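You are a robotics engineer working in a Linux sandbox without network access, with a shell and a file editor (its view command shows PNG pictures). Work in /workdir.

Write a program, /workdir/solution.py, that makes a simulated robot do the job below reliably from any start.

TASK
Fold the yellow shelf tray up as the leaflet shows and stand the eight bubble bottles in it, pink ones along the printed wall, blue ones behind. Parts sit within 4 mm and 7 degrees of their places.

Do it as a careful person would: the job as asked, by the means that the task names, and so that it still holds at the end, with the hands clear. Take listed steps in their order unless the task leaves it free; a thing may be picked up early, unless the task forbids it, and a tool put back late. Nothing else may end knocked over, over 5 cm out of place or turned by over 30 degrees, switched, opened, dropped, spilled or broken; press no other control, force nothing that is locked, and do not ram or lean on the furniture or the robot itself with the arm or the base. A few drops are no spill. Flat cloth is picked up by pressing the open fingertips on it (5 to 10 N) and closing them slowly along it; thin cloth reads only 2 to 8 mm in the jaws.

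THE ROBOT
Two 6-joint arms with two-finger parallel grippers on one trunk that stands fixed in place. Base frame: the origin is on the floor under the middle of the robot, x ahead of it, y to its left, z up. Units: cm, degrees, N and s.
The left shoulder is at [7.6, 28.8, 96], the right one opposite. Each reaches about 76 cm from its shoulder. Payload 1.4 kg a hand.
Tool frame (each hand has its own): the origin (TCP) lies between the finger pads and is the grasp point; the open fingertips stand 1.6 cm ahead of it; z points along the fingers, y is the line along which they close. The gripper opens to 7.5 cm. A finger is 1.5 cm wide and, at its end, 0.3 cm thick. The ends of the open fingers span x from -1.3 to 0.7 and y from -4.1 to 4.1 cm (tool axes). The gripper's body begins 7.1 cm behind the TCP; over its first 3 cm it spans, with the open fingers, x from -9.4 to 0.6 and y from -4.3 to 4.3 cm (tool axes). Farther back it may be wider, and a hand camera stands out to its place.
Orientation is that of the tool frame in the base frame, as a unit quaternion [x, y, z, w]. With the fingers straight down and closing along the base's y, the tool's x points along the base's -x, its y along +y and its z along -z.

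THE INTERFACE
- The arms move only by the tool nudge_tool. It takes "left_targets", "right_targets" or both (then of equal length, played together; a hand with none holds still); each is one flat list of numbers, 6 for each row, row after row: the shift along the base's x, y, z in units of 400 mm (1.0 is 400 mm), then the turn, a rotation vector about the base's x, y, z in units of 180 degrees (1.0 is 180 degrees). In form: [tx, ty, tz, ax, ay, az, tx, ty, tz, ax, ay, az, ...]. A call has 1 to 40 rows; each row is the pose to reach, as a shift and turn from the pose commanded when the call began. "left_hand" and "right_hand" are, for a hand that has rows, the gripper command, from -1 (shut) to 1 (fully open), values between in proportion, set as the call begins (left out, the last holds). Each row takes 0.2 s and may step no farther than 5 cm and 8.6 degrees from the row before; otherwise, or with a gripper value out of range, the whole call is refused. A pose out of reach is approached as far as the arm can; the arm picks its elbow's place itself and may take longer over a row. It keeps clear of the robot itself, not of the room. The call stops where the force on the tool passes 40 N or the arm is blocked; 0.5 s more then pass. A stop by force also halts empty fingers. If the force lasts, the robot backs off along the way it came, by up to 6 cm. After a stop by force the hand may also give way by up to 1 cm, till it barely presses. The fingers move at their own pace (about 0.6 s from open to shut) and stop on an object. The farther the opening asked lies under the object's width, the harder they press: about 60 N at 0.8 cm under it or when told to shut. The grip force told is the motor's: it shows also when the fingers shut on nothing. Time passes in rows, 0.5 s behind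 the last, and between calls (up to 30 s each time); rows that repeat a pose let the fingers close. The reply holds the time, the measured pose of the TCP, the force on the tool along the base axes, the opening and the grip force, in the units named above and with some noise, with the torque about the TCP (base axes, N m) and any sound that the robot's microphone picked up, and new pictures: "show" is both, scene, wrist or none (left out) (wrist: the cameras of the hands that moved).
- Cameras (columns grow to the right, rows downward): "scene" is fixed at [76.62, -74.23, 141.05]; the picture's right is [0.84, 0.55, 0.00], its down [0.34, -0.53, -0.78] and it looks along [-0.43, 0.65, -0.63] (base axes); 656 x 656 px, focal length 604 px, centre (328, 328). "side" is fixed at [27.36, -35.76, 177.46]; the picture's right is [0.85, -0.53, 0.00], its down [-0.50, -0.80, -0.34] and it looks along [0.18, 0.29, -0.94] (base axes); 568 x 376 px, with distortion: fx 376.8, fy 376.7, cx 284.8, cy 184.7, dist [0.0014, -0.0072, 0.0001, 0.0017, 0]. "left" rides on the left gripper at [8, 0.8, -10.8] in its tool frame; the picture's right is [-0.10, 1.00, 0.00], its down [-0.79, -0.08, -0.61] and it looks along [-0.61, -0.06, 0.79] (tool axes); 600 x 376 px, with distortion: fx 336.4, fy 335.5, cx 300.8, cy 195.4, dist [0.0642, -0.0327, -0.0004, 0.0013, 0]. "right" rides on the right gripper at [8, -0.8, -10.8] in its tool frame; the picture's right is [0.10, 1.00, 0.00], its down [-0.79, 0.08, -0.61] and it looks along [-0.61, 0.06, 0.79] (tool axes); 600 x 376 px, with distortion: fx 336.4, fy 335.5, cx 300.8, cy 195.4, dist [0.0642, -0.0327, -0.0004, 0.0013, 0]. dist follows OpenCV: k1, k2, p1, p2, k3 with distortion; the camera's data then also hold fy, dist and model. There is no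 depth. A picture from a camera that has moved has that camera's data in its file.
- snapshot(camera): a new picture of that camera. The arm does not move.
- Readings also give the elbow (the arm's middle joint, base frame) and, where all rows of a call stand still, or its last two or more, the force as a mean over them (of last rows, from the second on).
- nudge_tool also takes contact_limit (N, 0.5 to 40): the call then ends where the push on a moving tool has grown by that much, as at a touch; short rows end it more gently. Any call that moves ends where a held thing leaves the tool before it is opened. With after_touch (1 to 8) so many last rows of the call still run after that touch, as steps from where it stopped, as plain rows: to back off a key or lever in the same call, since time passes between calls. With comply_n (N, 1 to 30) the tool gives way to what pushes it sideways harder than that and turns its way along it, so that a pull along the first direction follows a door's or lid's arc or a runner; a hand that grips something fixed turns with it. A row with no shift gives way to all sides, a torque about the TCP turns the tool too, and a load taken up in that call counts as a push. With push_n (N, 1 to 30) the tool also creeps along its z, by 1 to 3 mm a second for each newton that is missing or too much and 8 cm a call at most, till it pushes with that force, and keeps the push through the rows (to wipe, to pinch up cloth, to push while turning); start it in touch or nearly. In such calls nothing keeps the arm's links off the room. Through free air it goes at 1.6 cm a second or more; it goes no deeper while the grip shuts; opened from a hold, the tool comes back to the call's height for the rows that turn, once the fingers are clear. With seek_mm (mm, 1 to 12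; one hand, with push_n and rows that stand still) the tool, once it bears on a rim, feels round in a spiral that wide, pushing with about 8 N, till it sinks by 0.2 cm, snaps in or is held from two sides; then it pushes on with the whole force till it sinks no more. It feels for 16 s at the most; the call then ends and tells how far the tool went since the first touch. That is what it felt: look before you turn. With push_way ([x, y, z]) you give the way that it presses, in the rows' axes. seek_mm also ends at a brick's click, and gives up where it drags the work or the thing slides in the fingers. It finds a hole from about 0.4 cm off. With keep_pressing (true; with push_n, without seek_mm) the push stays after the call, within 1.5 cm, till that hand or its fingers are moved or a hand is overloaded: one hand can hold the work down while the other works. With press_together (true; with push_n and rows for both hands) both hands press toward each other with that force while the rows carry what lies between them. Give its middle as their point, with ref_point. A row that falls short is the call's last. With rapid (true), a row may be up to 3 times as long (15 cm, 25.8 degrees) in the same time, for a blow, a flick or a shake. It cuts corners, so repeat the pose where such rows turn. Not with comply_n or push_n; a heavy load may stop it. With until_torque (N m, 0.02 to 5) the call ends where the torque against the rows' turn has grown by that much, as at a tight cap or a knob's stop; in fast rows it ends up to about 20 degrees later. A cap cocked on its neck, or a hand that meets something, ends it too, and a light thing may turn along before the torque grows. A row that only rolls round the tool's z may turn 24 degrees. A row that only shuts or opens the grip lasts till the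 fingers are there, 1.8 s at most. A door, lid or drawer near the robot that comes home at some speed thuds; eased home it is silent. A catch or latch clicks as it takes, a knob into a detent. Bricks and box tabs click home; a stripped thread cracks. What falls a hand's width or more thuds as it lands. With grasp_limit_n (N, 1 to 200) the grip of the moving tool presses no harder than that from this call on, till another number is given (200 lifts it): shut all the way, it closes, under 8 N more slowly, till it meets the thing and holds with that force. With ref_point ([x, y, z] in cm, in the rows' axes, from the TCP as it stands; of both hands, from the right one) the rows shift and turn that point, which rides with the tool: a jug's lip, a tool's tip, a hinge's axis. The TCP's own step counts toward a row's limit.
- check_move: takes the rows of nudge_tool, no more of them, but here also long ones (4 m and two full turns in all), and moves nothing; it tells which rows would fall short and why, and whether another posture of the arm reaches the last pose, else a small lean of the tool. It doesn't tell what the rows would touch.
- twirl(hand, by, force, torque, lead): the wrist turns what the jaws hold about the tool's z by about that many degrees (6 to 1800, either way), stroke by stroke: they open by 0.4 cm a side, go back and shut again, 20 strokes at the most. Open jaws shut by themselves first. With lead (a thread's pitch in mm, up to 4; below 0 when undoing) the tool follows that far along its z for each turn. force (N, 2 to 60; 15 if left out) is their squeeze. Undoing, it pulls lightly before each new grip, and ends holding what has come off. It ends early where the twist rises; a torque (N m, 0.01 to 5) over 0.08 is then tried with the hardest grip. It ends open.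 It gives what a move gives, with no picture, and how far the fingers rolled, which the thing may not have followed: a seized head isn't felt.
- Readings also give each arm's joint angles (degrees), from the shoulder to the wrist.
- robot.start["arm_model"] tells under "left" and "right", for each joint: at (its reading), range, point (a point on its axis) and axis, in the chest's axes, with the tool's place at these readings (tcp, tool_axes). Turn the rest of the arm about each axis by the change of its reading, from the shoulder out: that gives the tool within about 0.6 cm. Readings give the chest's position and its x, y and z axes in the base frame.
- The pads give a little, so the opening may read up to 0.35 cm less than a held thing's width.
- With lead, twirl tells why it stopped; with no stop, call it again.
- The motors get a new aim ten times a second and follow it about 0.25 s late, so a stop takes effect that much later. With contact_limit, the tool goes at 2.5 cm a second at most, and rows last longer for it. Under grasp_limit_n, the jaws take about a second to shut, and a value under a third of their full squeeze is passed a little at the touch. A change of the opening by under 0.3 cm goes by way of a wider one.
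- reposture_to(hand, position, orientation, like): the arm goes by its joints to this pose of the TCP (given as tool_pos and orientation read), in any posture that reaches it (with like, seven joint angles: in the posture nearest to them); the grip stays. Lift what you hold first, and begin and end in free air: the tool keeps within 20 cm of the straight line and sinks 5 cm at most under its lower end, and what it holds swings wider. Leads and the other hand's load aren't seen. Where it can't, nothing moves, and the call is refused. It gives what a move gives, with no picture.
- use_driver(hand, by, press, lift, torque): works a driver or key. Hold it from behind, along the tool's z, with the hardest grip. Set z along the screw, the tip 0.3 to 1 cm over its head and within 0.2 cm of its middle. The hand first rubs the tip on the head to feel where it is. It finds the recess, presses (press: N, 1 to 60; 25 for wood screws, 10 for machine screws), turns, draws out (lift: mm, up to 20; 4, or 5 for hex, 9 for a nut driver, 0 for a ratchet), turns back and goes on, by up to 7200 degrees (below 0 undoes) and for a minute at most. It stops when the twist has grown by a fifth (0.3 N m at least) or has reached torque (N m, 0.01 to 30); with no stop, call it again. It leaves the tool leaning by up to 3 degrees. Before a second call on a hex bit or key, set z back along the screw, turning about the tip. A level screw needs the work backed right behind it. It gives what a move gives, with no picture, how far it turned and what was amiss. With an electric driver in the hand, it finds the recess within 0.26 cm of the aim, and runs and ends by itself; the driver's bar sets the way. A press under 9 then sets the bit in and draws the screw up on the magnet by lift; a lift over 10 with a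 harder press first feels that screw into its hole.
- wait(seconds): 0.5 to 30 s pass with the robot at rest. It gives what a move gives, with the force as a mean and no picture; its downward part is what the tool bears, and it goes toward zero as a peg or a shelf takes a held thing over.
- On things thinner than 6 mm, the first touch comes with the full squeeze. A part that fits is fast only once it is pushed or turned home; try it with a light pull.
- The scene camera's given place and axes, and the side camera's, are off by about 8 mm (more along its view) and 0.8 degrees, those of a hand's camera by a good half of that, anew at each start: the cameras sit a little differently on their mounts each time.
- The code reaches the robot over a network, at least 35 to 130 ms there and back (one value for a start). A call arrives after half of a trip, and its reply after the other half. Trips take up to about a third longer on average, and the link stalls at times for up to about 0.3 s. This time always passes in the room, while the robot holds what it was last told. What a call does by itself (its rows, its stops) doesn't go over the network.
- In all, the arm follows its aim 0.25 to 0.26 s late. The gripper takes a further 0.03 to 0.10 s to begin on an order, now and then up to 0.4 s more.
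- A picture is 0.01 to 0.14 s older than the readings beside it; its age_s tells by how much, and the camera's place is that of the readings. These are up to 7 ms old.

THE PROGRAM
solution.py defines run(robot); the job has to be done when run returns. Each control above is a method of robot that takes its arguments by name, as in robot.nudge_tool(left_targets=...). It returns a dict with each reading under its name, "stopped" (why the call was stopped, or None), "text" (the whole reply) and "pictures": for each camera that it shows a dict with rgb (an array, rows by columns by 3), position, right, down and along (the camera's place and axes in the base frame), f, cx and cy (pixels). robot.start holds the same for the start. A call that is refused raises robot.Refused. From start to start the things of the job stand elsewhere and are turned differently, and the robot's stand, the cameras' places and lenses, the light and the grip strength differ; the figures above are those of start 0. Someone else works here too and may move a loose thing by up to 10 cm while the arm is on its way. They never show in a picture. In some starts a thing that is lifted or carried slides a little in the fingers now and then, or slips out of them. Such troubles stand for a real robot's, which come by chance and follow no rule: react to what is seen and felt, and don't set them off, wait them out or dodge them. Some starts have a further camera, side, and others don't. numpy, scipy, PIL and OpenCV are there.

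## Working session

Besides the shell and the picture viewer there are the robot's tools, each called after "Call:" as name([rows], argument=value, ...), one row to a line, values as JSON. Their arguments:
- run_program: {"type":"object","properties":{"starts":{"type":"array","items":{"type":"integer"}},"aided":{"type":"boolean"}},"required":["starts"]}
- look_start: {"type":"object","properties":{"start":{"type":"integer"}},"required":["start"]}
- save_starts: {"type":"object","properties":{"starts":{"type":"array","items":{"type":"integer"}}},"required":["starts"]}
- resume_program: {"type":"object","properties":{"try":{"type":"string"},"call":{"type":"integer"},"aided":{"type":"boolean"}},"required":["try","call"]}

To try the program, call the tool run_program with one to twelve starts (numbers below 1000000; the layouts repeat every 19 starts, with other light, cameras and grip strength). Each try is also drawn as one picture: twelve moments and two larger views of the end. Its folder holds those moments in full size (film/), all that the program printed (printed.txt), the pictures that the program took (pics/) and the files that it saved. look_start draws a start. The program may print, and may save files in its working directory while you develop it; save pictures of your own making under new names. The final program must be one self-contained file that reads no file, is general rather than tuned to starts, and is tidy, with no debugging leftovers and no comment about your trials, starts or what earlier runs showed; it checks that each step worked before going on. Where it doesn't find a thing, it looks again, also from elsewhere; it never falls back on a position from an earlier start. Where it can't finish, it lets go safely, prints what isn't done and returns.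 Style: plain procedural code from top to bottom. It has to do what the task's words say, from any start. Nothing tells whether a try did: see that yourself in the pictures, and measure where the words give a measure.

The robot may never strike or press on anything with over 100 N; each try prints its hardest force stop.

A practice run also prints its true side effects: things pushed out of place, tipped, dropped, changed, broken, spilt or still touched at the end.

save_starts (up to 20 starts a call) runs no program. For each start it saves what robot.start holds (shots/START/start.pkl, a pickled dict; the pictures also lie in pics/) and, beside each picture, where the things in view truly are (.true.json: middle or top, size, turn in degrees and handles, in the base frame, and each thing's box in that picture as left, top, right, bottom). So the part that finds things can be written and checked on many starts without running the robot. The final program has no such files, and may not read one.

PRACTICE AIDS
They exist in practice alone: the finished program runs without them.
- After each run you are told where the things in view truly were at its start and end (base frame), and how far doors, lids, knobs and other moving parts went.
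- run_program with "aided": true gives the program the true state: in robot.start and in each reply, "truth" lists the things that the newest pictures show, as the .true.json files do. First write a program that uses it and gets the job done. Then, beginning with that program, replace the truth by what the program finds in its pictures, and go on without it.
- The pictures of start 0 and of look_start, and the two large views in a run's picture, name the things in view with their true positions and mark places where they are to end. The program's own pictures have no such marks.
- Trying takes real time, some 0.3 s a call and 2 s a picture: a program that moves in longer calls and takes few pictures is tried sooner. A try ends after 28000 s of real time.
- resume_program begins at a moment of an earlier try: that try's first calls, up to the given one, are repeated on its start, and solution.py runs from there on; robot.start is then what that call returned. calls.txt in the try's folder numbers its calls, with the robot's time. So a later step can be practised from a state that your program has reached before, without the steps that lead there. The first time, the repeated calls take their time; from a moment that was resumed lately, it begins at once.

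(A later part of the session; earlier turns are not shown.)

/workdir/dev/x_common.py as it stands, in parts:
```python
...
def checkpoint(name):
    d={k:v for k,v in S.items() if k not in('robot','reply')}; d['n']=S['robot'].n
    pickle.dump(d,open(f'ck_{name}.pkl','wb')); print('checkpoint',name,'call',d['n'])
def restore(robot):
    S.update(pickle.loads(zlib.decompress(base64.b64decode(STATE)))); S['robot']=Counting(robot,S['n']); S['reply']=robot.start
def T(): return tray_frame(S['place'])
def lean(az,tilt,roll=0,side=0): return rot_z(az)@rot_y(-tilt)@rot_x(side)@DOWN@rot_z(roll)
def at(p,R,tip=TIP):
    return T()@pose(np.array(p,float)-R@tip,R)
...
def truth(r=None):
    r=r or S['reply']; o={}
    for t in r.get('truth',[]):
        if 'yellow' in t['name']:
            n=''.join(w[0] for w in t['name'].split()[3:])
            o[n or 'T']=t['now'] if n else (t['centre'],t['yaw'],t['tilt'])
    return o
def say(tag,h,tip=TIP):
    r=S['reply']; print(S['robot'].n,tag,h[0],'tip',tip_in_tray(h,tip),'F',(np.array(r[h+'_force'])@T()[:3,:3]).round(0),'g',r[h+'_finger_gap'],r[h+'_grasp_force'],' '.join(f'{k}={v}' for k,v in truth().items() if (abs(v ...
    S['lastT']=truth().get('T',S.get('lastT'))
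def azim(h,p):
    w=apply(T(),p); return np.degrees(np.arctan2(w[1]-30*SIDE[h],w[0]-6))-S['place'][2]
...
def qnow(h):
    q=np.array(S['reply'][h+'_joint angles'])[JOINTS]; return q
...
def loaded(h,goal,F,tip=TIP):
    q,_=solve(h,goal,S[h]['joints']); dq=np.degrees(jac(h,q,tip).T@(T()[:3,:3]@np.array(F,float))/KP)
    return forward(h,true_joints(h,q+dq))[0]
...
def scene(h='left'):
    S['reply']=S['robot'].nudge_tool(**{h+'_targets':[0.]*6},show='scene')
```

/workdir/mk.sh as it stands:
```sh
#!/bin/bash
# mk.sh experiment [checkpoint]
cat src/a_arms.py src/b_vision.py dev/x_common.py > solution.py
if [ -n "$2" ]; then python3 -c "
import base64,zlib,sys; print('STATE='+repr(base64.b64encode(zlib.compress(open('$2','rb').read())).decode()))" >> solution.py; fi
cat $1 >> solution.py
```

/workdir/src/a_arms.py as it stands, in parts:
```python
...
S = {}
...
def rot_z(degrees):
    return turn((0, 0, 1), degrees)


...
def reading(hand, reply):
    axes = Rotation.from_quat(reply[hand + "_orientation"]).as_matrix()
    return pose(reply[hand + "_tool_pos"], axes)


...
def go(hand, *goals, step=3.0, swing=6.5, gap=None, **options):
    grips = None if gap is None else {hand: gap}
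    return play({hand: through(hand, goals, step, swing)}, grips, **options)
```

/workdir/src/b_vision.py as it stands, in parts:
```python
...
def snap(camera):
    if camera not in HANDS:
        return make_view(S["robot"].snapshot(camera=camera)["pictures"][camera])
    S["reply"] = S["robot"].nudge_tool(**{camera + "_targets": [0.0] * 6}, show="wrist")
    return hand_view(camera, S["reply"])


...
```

Call:
resume_program(try="005_start12", call=19, aided=true)

```text
start 12: the program ran to its end; ended at 136 s after 38 calls; force stops 0; side effects: shelf tray is still touched; picture: runs/025_start12/film.png
truly, at the start (base frame, cm): yellow shelf tray middle [41.3, 5.9, 74.1], turned -96.0 degrees; small bubble bottle middle [30.9, 36.8, 79.9], turned -14.0 degrees; small bubble bottle middle [32.9, -22.4, 79.9], turned -9.0 degrees; small bubble bottle middle [32.3, 43.9, 79.9], turned 5.0 degrees; small bubble bottle middle [36.4, -37.4, 79.9], turned 78.0 degrees; small bubble bottle middle [43.8, -26.0, 79.9], turned 88.0 degrees; small bubble bottle middle [38.5, 32.4, 79.9], turned 24.0 degrees; small bubble bottle middle [57.7, -31.5, 79.9], turned -5.0 degrees; small bubble bottle middle [56.7, 45.2, 79.9], turned 160.0 degrees; yellow shelf tray left front ear middle [35.0, 19.3, 74.1], turned to -0.0 degrees (shut 90.0, open 0.0); yellow shelf tray right front ear middle [32.2, -5.7, 74.1], turned to 0.0 degrees (shut 90.0, open 0.0); yellow shelf tray right inner wall middle [39.2, -12.5, 74.1], turned to -0.0 degrees (shut 90.0, open 0.0); yellow shelf tray right wall top middle [39.5, -9.8, 74.1], turned to -0.0 degrees (shut 90.0, open 0.0); yellow shelf tray left outer wall middle [42.8, 18.9, 74.1], turned to 0.0 degrees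 (shut 90.0, open 0.0); yellow shelf tray left wall top middle [43.1, 21.6, 74.1], turned to -0.0 degrees (shut 90.0, open 0.0); yellow shelf tray right outer wall middle [39.8, -7.0, 74.1], turned to 0.0 degrees (shut 90.0, open 0.0)
truly, at the end (base frame, cm): yellow shelf tray middle [32.2, 6.9, 74.1], turned -94.0 degrees; small bubble bottle middle [30.9, 36.8, 79.9], turned -14.0 degrees; small bubble bottle middle [32.9, -22.4, 79.9], turned -9.0 degrees; small bubble bottle middle [32.3, 43.9, 79.9], turned 5.0 degrees; small bubble bottle middle [36.4, -37.4, 79.9], turned 78.0 degrees; small bubble bottle middle [43.8, -26.0, 79.9], turned 88.0 degrees; small bubble bottle middle [38.5, 32.4, 79.9], turned 24.0 degrees; small bubble bottle middle [57.7, -31.5, 79.9], turned -5.0 degrees; small bubble bottle middle [56.7, 45.2, 79.9], turned 160.0 degrees; yellow shelf tray left outer wall middle [33.2, 19.9, 74.2], turned to 0.1 degrees (shut 90.0, open 0.0); yellow shelf tray right front ear middle [23.5, -5.0, 74.2], turned to 0.3 degrees (shut 90.0, open 0.0); yellow shelf tray back wall middle [40.1, 6.3, 74.2], turned to 0.2 degrees (shut 90.0, open 0.0); yellow shelf tray left back ear middle [40.9, 18.9, 74.2], turned to 0.0 degrees (shut 90.0, open 0.0); yellow shelf tray front wall middle [24.3, 7.5, 74.2], turned to 0.3 degrees (shut 90.0, open 0.0); yellow shelf tray left wall top middle [33.4, 22.7, 74.2], turned to -0.0 degrees (shut 90.0, open 0.0); yellow shelf tray left front ear middle [25.4, 20.0, 74.2], turned to 0.0 degrees (shut 90.0, open 0.0)
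truly, parts that move: yellow shelf tray left front ear turns from 90 (shut) to 0 (open) degrees: -0 at the start, -0 to -0 on the way, 0 at the end; yellow shelf tray right front ear turns from 90 (shut) to 0 (open) degrees: 0 at the start, 0 to 0.4 on the way, 0.3 at the end; yellow shelf tray right inner wall turns from 90 (shut) to 0 (open) degrees: -0 at the start, -0 to -0 on the way, -0 at the end; yellow shelf tray right wall top turns from 90 (shut) to 0 (open) degrees: -0 at the start, -0 to -0 on the way, -0 at the end; yellow shelf tray left outer wall turns from 90 (shut) to 0 (open) degrees: 0 at the start, 0 to 0.2 on the way, 0.1 at the end; yellow shelf tray left wall top turns from 90 (shut) to 0 (open) degrees: -0 at the start, -0 to -0 on the way, -0 at the end; yellow shelf tray right outer wall turns from 90 (shut) to 0 (open) degrees: 0 at the start, 0 to 0 on the way, 0 at the end; yellow shelf tray left inner wall turns from 90 (shut) to 0 (open) degrees: -0 at the start, -0 to -0 on the way, -0 at the end
y 2.0 cm and 0.0 degrees)"]
90 0 0.4 [ 0.2 -0.1  2.2] ([32.2, 6.9, 74.1], -94.0, 0)
  SHORT call 43 ["right hand out of reach, approached as far as the arm can: row 1 (row 1: the arm would meet the robot's body; short by 2.5 cm and 0.0 degrees)"]
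15 0 0.4 [-0.6 -0.   1.7] ([32.2, 6.9, 74.1], -94.0, 0)
  SHORT call 44 ["right hand out of reach, approached as far as the arm can: row 1 (row 1: the arm would meet the robot's body; short by 2.1 cm and 0.0 degrees)"]
15 10 0.4 [-1.2 -1.   0.6] ([32.2, 6.9, 74.1], -94.0, 0)
  SHORT call 46 ["right hand out of reach, approached as far as the arm can: row 1 (row 1: the arm would meet the robot's body; short by 1.9 cm and 0.0 degrees)"]
90 10 0.3 [-0.2 -0.5  1. ] ([32.2, 6.9, 74.1], -94.0, 0)
  SHORT call 48 ["right hand out of reach, approached as far as the arm can: row 1 (row 1: the arm would meet the robot's body; short by 2.7 cm and 0.0 degrees)"]
15 0 0.3 [ 0.5 -0.9  0.8] ([32.2, 6.9, 74.1], -94.0, 0)
  SHORT call 49 ["right hand out of reach, approached as far as the arm can: row 1 (row 1: the arm would meet the robot's body; short by 2.0 cm and 0.0 degrees)"]
120 0 0.3 [-1.4  0.2  1. ] ([32.2, 6.9, 74.1], -94.0, 0)
  SHORT call 50 ["right hand out of reach, approached as far as the arm can: row 1 (row 1: the arm would meet the robot's body; short by 2.2 cm and 0.0 degrees)"]
15 0 0.3 [-0.2 -1.2  0.9] ([32.2, 6.9, 74.1], -94.0, 0)
  SHORT call 51 ["right hand out of reach, approached as far as the arm can: row 1 (row 1: the arm would meet the robot's body; short by 2.0 cm and 0.0 degrees)"]
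145 0 0.3 [-1.3 -0.6  1.6] ([32.2, 6.9, 74.1], -94.0, 0)
  SHORT call 52 ["right hand out of reach, approached as far as the arm can: row 1 (row 1: the arm would meet the robot's body; short by 2.7 cm and 0.0 degrees)"]
15 0 0.3 [-1.2 -0.4  1.5] ([32.2, 6.9, 74.1], -94.0, 0)
  SHORT call 53 ["right hand out of reach, approached as far as the arm can: row 1 (row 1: the arm would meet the robot's body; short by 1.9 cm and 0.0 degrees)"]
145 10 0.3 [-0.9 -0.7  1.1] ([32.2, 6.9, 74.1], -94.0, 0)
  SHORT call 55 ["right hand out of reach, approached as far as the arm can: row 1 (row 1: the arm would meet the robot's body; short by 2.7 cm and 0.0 degrees)"]
15 0 0.3 [-1.  -0.3  0.6] ([32.2, 6.9, 74.1], -94.0, 0)
  SHORT call 56 ["right hand out of reach, approached as far as the arm can: row 1 (row 1: the arm would meet the robot's body; short by 2.1 cm and 0.0 degrees)"]
15 20 0.3 [-0.5  0.1  1.6] ([32.2, 6.9, 74.1], -94.0, 0)
```

```bash
cd /workdir && cat > dev/e9.py <<'EOF'
def retruth():
    scene(); t=truth()
    if 'T' in t: S['place']=np.array([*t['T'][0][:2],t['T'][1]+90])
    print('place',S['place'],'T' in t)
def run(robot):
    restore(robot); S['robot'].n=95
    h='right'; S[h]['command']=reading(h,robot.start); S[h]['joints']=qnow(h)
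    S['place']=np.array([42.4,4.7,-7.]); scene()
    RH=lean(azim('left',(0,7,0)),20); go('left',at((0,7,12),RH),at((0,7,1),RH),gap=0); go('left',loaded('left',at((0,7,0),RH),(0,0,-18)),step=.4,hold=1)
    R=lean(0,45)@rot_z(90)
    if (R@[1,0,0])[1]<0: R=lean(0,45)@rot_z(-90)
    tip=np.array([0,0,1.6])
    go(h,at((-1,-18,14),lean(0,10)),at((-7,-19,14),R,tip),at((-7,-20,.7),R,tip),gap=0,grasp_limit_n=200,hold=1); say('low',h,tip)
    go(h,at((-4.9,-20,.6),R,tip),at((-4.3,-20,1),R,tip),at((-4,-19.5,2.5),R,tip),step=.5); say('under',h,tip)
    go(h,at((-3.8,-17,2.5),R,tip),at((-3.8,-14.2,1.6),R,tip),step=.5); say('under',h,tip); snap('scene'); scene()
    checkpoint('underend')
    def arc(a,r=3.8): return at((-3.8,-10.52-r*np.cos(np.radians(a)),r*np.sin(np.radians(a))),R,tip)
    cur=20
    for a,w in ((45,0),(12,0),(70,0),(12,0),(90,0),(12,0),(90,10),(12,0),(120,0),(15,0),(140,0),(15,0),(140,10),(15,0),(15,20)):
        go(h,*[arc(b) for b in np.linspace(cur,a,7)[1:]],hold=1); cur=a
        if w: S['reply']=S['robot'].wait(seconds=w)
        t=truth(); print(a,w,[t.get(k) for k in ('row','rwt','riw')],(np.array(S['reply'][h+'_force'])@T()[:3,:3]).round(1))
EOF
./mk.sh dev/e9.py runs/005_start12/ck_survey.pkl
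```

```text
(no output)
```

Call:
resume_program(try="019_start12", call=95, aided=true)

```text
start 12: the program crashed; ended at 192 s after 3 calls; force stops 0; side effects: shelf tray is still touched; picture: runs/026_start12/film.png
truly, at the start (base frame, cm): yellow shelf tray middle [41.3, 5.9, 74.1], turned -96.0 degrees; small bubble bottle middle [30.9, 36.8, 79.9], turned -14.0 degrees; small bubble bottle middle [32.9, -22.4, 79.9], turned -9.0 degrees; small bubble bottle middle [32.3, 43.9, 79.9], turned 5.0 degrees; small bubble bottle middle [36.4, -37.4, 79.9], turned 78.0 degrees; small bubble bottle middle [43.8, -26.0, 79.9], turned 88.0 degrees; small bubble bottle middle [38.5, 32.4, 79.9], turned 24.0 degrees; small bubble bottle middle [57.7, -31.5, 79.9], turned -5.0 degrees; small bubble bottle middle [56.7, 45.2, 79.9], turned 160.0 degrees; yellow shelf tray left front ear middle [35.0, 19.3, 74.1], turned to -0.0 degrees (shut 90.0, open 0.0); yellow shelf tray right front ear middle [32.2, -5.7, 74.1], turned to 0.0 degrees (shut 90.0, open 0.0); yellow shelf tray right inner wall middle [39.2, -12.5, 74.1], turned to -0.0 degrees (shut 90.0, open 0.0); yellow shelf tray right wall top middle [39.5, -9.8, 74.1], turned to -0.0 degrees (shut 90.0, open 0.0); yellow shelf tray left outer wall middle [42.8, 18.9, 74.1], turned to 0.0 degrees (shut 90.0, open 0.0); yellow shelf tray left wall top middle [43.1, 21.6, 74.1], turned to -0.0 degrees (shut 90.0, open 0.0); yellow shelf tray right outer wall middle [39.8, -7.0, 74.1], turned to 0.0 degrees (shut 90.0, open 0.0)
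truly, at the end (base frame, cm): yellow shelf tray middle [42.5, 4.7, 74.1], turned -97.0 degrees; small bubble bottle middle [30.9, 36.8, 79.9], turned -14.0 degrees; small bubble bottle middle [32.9, -22.4, 79.9], turned -9.0 degrees; small bubble bottle middle [32.3, 43.9, 79.9], turned 5.0 degrees; small bubble bottle middle [36.4, -37.4, 79.9], turned 78.0 degrees; small bubble bottle middle [43.8, -26.0, 79.9], turned 88.0 degrees; small bubble bottle middle [38.5, 32.4, 79.9], turned 24.0 degrees; small bubble bottle middle [57.7, -31.5, 79.9], turned -5.0 degrees; small bubble bottle middle [56.7, 45.2, 79.9], turned 160.0 degrees; yellow shelf tray left outer wall middle [44.0, 17.6, 74.2], turned to 0.2 degrees (shut 90.0, open 0.0); yellow shelf tray right inner wall middle [40.2, -13.7, 74.8], turned to 14.6 degrees (shut 90.0, open 0.0); yellow shelf tray left wall top middle [44.4, 20.3, 74.2], turned to -0.0 degrees (shut 90.0, open 0.0); yellow shelf tray right wall top middle [40.6, -11.0, 74.2], turned to -0.8 degrees (shut 90.0, open 0.0); yellow shelf tray front wall middle [34.6, 5.6, 74.1], turned to 0.0 degrees (shut 90.0, open 0.0); yellow shelf tray left front ear middle [36.3, 18.1, 74.2], turned to 0.2 degrees (shut 90.0, open 0.0); yellow shelf tray left back ear middle [51.7, 16.2, 74.2], turned to 0.1 degrees (shut 90.0, open 0.0)
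truly, parts that move: yellow shelf tray left front ear turns from 90 (shut) to 0 (open) degrees: -0 at the start, -0 to 0.2 on the way, 0.2 at the end; yellow shelf tray right front ear turns from 90 (shut) to 0 (open) degrees: 0 at the start, 0 to 0 on the way, 0 at the end; yellow shelf tray right inner wall turns from 90 (shut) to 0 (open) degrees: -0 at the start, -0.1 to 48.3 on the way, 14.6 at the end; yellow shelf tray right wall top turns from 90 (shut) to 0 (open) degrees: -0 at the start, -4.2 to 5 on the way, -0.8 at the end; yellow shelf tray left outer wall turns from 90 (shut) to 0 (open) degrees: 0 at the start, 0 to 0.2 on the way, 0.2 at the end; yellow shelf tray left wall top turns from 90 (shut) to 0 (open) degrees: -0 at the start, -0 to -0 on the way, -0 at the end; yellow shelf tray right outer wall turns from 90 (shut) to 0 (open) degrees: 0 at the start, -2 to 0.6 on the way, -0.2 at the end; yellow shelf tray left inner wall turns from 90 (shut) to 0 (open) degrees: -0 at the start, -0 to -0 on the way, -0 at the end
Traceback (most recent call last):
  File "solution.py", line 619, in run
    go(h,at((-1,-18,14),lean(0,10)),at((-7,-19,14),R,tip),at((-7,-20,.7),R,tip),gap=0,grasp_limit_n=200,hold=1); say('low',h,tip)
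    ~~^^^^^^^^^^^^^^^^^^^^^^^^^^^^^^^^^^^^^^^^^^^^^^^^^^^^^^^^^^^^^^^^^^^^^^^^^^^^^^^^^^^^^^^^^^^^^^^^^^^^^^^^^
  File "solution.py", line 225, in go
    return play({hand: through(hand, goals, step, swing)}, grips, **options)
  File "solution.py", line 198, in play
    raise Trouble(f"the {hand} arm cannot reach {goal[:3, 3].round(1)}")
<run_path>.Trouble: the right arm cannot reach [ 32.5 -13.2  89.2]
```

```bash
cd /workdir && ls -la . src dev runs | head -100 && cat mk.sh && cat src/a_arms.py
```

```text
.:
total 68
drwxr-xr-x  8 agent agent  4096 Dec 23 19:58 .
drwxr-xr-x 22 root  root   4096 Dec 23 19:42 ..
drwxr-xr-x  2 agent agent  4096 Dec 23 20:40 dev
-rwxr-xr-x  1 agent agent   295 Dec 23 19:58 mk.sh
drwxr-xr-x  2 agent agent  4096 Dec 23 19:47 pics
drwxr-xr-x 29 agent agent  4096 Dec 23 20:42 runs
drwxr-xr-x 21 agent agent  4096 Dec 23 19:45 shots
-rw-r--r--  1 agent agent 30525 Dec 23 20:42 solution.py
drwxr-xr-x  2 agent agent  4096 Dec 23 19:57 src
drwxr-xr-x  3 agent agent  4096 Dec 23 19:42 start0

dev:
total 46104
drwxr-xr-x 2 agent agent     4096 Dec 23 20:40 .
drwxr-xr-x 8 agent agent     4096 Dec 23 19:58 ..
-rw-r--r-- 1 agent agent     2158 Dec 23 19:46 base.py
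-rw-r--r-- 1 agent agent     4830 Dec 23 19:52 cal.py
-rw-r--r-- 1 agent agent     2618 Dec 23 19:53 cal2.py
-rw-r--r-- 1 agent agent     1422 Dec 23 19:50 e1.py
-rw-r--r-- 1 agent agent      554 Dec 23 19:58 e2.py
-rw-r--r-- 1 agent agent      733 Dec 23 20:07 e3.py
-rw-r--r-- 1 agent agent     1791 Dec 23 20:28 e4.py
-rw-r--r-- 1 agent agent     2355 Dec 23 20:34 e5.py
-rw-r--r-- 1 agent agent     2809 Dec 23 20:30 e6.py
-rw-r--r-- 1 agent agent     2119 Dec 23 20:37 e7.py
-rw-r--r-- 1 agent agent     2780 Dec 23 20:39 e8.py
-rw-r--r-- 1 agent agent     1452 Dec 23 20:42 e9.py
-rw-r--r-- 1 agent agent     3587 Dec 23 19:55 fing.py
-rw-r--r-- 1 agent agent      773 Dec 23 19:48 geo.py
-rw-r--r-- 1 agent agent     1895 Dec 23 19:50 kin.py
-rw-r--r-- 1 agent agent      776 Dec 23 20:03 mont.py
-rw-r--r-- 1 agent agent     1442 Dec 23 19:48 r1.py
-rw-r--r-- 1 agent agent      129 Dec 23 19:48 rect.py
-rw-r--r-- 1 agent agent      914 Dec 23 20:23 t.py
-rw-r--r-- 1 agent agent      690 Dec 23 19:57 t_search.py
-rw-r--r-- 1 agent agent 47104743 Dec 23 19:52 views.pkl
-rw-r--r-- 1 agent agent     4792 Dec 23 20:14 x_common.py

runs:
total 116
drwxr-xr-x 29 agent agent 4096 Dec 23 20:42 .
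drwxr-xr-x  8 agent agent 4096 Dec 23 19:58 ..
drwxr-xr-x  4 agent agent 4096 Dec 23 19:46 002_start0
drwxr-xr-x  4 agent agent 4096 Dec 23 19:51 003_start0
drwxr-xr-x  4 agent agent 4096 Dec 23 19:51 003_start10
drwxr-xr-x  4 agent agent 4096 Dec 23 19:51 003_start12
drwxr-xr-x  4 agent agent 4096 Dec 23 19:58 004_start12
drwxr-xr-x  4 agent agent 4096 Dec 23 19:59 005_start12
drwxr-xr-x  4 agent agent 4096 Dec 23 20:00 006_start12
drwxr-xr-x  4 agent agent 4096 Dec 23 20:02 007_start12
drwxr-xr-x  4 agent agent 4096 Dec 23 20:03 008_start12
drwxr-xr-x  4 agent agent 4096 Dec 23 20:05 009_start12
drwxr-xr-x  3 agent agent 4096 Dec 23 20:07 010_start12
drwxr-xr-x  4 agent agent 4096 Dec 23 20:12 011_start12
drwxr-xr-x  4 agent agent 4096 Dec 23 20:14 012_start12
drwxr-xr-x  4 agent agent 4096 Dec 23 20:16 013_start12
drwxr-xr-x  4 agent agent 4096 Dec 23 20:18 014_start12
drwxr-xr-x  4 agent agent 4096 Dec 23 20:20 015_start12
drwxr-xr-x  4 agent agent 4096 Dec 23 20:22 016_start12
drwxr-xr-x  4 agent agent 4096 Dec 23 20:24 017_start12
drwxr-xr-x  4 agent agent 4096 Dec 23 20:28 018_start12
drwxr-xr-x  4 agent agent 4096 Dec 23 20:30 019_start12
drwxr-xr-x  4 agent agent 4096 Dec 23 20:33 020_start12
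drwxr-xr-x  4 agent agent 4096 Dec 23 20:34 021_start12
drwxr-xr-x  4 agent agent 4096 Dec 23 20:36 022_start12
drwxr-xr-x  4 agent agent 4096 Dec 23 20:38 023_start12
drwxr-xr-x  4 agent agent 4096 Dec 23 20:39 024_start12
drwxr-xr-x  4 agent agent 4096 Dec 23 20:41 025_start12
drwxr-xr-x  4 agent agent 4096 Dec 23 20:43 026_start12

src:
total 32
drwxr-xr-x 2 agent agent  4096 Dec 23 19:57 .
drwxr-xr-x 8 agent agent  4096 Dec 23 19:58 ..
-rw-r--r-- 1 agent agent  7857 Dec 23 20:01 a_arms.py
-rw-r--r-- 1 agent agent 14163 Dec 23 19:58 b_vision.py
#!/bin/bash
# mk.sh experiment [checkpoint]
cat src/a_arms.py src/b_vision.py dev/x_common.py > solution.py
if [ -n "$2" ]; then python3 -c "
import base64,zlib,sys; print('STATE='+repr(base64.b64encode(zlib.compress(open('$2','rb').read())).decode()))" >> solution.py; fi
cat $1 >> solution.py
"""Fold a roll-end shelf tray and stand eight bottles in it.

Units are cm, degrees and N. The tray's frame has its origin on the table under the middle
of its floor, x toward the back wall, y toward the left end and z up.
"""
import cv2
import numpy as np
from scipy import ndimage
from scipy.optimize import least_squares
from scipy.spatial.transform import Rotation

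HANDS = ("left", "right")
SIDE = {"left": 1, "right": -1}
OTHER = {"left": "right", "right": "left"}
JOINTS = [0, 1, 3, 4, 5, 6]
TABLE_Z = 74.0
UP = np.array([0.0, 0.0, 1.0])
DOWN = np.diag([-1.0, 1.0, -1.0])
TIP = np.array([0.6, 0.0, 1.6])

S = {}


class Trouble(Exception):
    """A step that could not be done."""


# ---------------------------------------------------------------- geometry

def unit(v):
    v = np.asarray(v, float)
    return v / np.linalg.norm(v, axis=-1, keepdims=True)


def turn(axis, degrees):
    x, y, z = axis
    k = np.array([[0, -z, y], [z, 0, -x], [-y, x, 0]], float)
    a = np.radians(degrees)
    return np.eye(3) + np.sin(a) * k + (1 - np.cos(a)) * k @ k


def rot_x(degrees):
    return turn((1, 0, 0), degrees)


def rot_y(degrees):
    return turn((0, 1, 0), degrees)


def rot_z(degrees):
    return turn((0, 0, 1), degrees)


def rotvec(matrix):
    return Rotation.from_matrix(matrix).as_rotvec()


def from_rotvec(vector):
    return cv2.Rodrigues(np.asarray(vector, float))[0]


def pose(position, rotation=np.eye(3)):
    out = np.eye(4)
    out[:3, :3] = rotation
    out[:3, 3] = position
    return out


def inverse(frame):
    return pose(-frame[:3, :3].T @ frame[:3, 3], frame[:3, :3].T)


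def apply(frame, points):
    return np.asarray(points, float) @ frame[:3, :3].T + frame[:3, 3]


def blend(a, b, t):
    swing = from_rotvec(t * rotvec(b[:3, :3] @ a[:3, :3].T))
    return pose(a[:3, 3] + t * (b[:3, 3] - a[:3, 3]), swing @ a[:3, :3])


def apart(a, b):
    """Distance and angle between two poses."""
    angle = np.degrees(np.linalg.norm(rotvec(b[:3, :3] @ a[:3, :3].T)))
    return np.linalg.norm(b[:3, 3] - a[:3, 3]), angle


# ---------------------------------------------------------------- arms

def load_arms(start):
    chest = np.array(start["chest position"], float)
    for hand in HANDS:
        model = start["arm_model"][hand]
        axes = Rotation.from_matrix(np.array(model["tool_axes"]).T).as_matrix()
        S[hand] = {
            "at": np.array(model["at"])[JOINTS],
            "range": np.array(model["range"])[JOINTS],
            "points": np.array(model["point"])[JOINTS] + chest,
            "axes": unit(np.array(model["axis"])[JOINTS]),
            "home": pose(np.array(model["tcp"]) + chest, axes),
            "offsets": np.zeros(7),
            "trim": np.eye(4),
            "command": reading(hand, start),
            "joints": np.array(start[hand + "_joint angles"])[JOINTS],
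        }


def reading(hand, reply):
    axes = Rotation.from_quat(reply[hand + "_orientation"]).as_matrix()
    return pose(reply[hand + "_tool_pos"], axes)


def forward(hand, joints):
    """The tool's pose, with each joint's place and axis."""
    arm = S[hand]
    frame, points, axes = np.eye(4), [], []
    for point, axis, angle in zip(arm["points"], arm["axes"], joints - arm["at"]):
        points.append(apply(frame, point))
        axes.append(frame[:3, :3] @ axis)
        swing = turn(axis, angle)
        frame = frame @ pose(point - swing @ point, swing)
    return frame @ arm["home"], np.array(points), np.array(axes)


def true_joints(hand, joints, offsets=None):
    """Joint angles with their zero errors and the wrist's sag under the hand's weight."""
    offsets = S[hand]["offsets"] if offsets is None else offsets
    out = joints + offsets[:6]
    out[3] += offsets[6] * np.sin(np.radians(180 - joints[1:4].sum()))
    return out


def solve(hand, goal, joints=None):
    """Joint readings that put the tool at goal, and how far they miss it."""
    arm = S[hand]
    if joints is None:
        dx, dy = goal[:2, 3] - arm["points"][0, :2]
        joints = np.array([np.degrees(np.arctan2(dy, dx)) * arm["axes"][0, 2], 30, 70, 50, 90, 0])
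    for _ in range(30):
        tool, points, axes = forward(hand, true_joints(hand, joints))
        error = np.r_[goal[:3, 3] - tool[:3, 3], 20 * rotvec(goal[:3, :3] @ tool[:3, :3].T)]
        if np.linalg.norm(error) < 0.01:
            break
        jacobian = np.vstack([np.cross(axes, tool[:3, 3] - points).T, 20 * axes.T])
        step = np.degrees(np.linalg.solve(jacobian.T @ jacobian + np.eye(6), jacobian.T @ error))
        step *= min(1.0, 25 / np.abs(step).max())
        joints = np.clip(joints + step, *arm["range"].T)
    return joints, np.linalg.norm(error)


def room(hand, goal):
    """Degrees that the tightest joint has to spare at goal; negative out of reach."""
    joints, miss = solve(hand, goal)
    if miss > 0.05:
        return -miss
    low, high = S[hand]["range"].T
    return min((joints - low - [0, 0, 14, 0, 0, 0]).min(), (high - joints).min())


def corrected(hand, read, joints, offsets=None):
    """Where the tool truly is when the motors tell the pose read."""
    true = forward(hand, true_joints(hand, joints, offsets))[0]
    return true @ inverse(forward(hand, joints)[0]) @ read


def tool(hand):
    joints = np.array(S["reply"][hand + "_joint angles"])[JOINTS]
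    return S[hand]["trim"] @ corrected(hand, reading(hand, S["reply"]), joints)


def aim(hand):
    """Where the tool was last told to be."""
    return S[hand]["trim"] @ corrected(hand, S[hand]["command"], S[hand]["joints"])


def line(start, goal, step=3.0, swing=6.5):
    distance, angle = apart(start, goal)
    count = max(1, int(np.ceil(distance / step)), int(np.ceil(angle / swing)))
    return [blend(start, goal, (i + 1) / count) for i in range(count)]


def through(hand, goals, step=3.0, swing=6.5):
    path = [aim(hand)]
    for goal in goals:
        path += line(path[-1], goal, step, swing)
    return path[1:]


def play(paths, grips=None, hold=0, **options):
    """Run the hands through their lists of poses; returns why a call stopped, or None."""
    count = max(len(path) for path in paths.values()) + hold
    commands = {}
    for hand, path in paths.items():
        joints, commands[hand] = S[hand]["joints"], []
        for goal in path:
            joints, miss = solve(hand, inverse(S[hand]["trim"]) @ goal, joints)
            if miss > 0.3:
                raise Trouble(f"the {hand} arm cannot reach {goal[:3, 3].round(1)}")
            commands[hand].append((forward(hand, joints)[0], joints))
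        commands[hand] += commands[hand][-1:] * (count - len(path))
    for hand, gap in (grips or {}).items():
        options[hand + "_hand"] = float(np.clip(gap / 3.75 - 1, -1, 1))
    for first in range(0, count, 40):
        for hand, rows in commands.items():
            base = S[hand]["command"]
            options[hand + "_targets"] = [
                float(value) for row, _ in rows[first:first + 40]
                for value in np.r_[(row[:3, 3] - base[:3, 3]) / 40,
                                   rotvec(row[:3, :3] @ base[:3, :3].T) / np.pi]]
        reply = S["reply"] = S["robot"].nudge_tool(**options)
        stopped = reply["stopped"] or next(
            (text for text in reply["text"].splitlines() if "out of reach" in text), None)
        for hand, rows in commands.items():
            S[hand]["command"], S[hand]["joints"] = rows[first:first + 40][-1]
            if stopped:
                S[hand]["command"] = reading(hand, reply)
                S[hand]["joints"] = np.array(reply[hand + "_joint angles"])[JOINTS]
        if stopped:
            return stopped
    return None


def go(hand, *goals, step=3.0, swing=6.5, gap=None, **options):
    grips = None if gap is None else {hand: gap}
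    return play({hand: through(hand, goals, step, swing)}, grips, **options)
```

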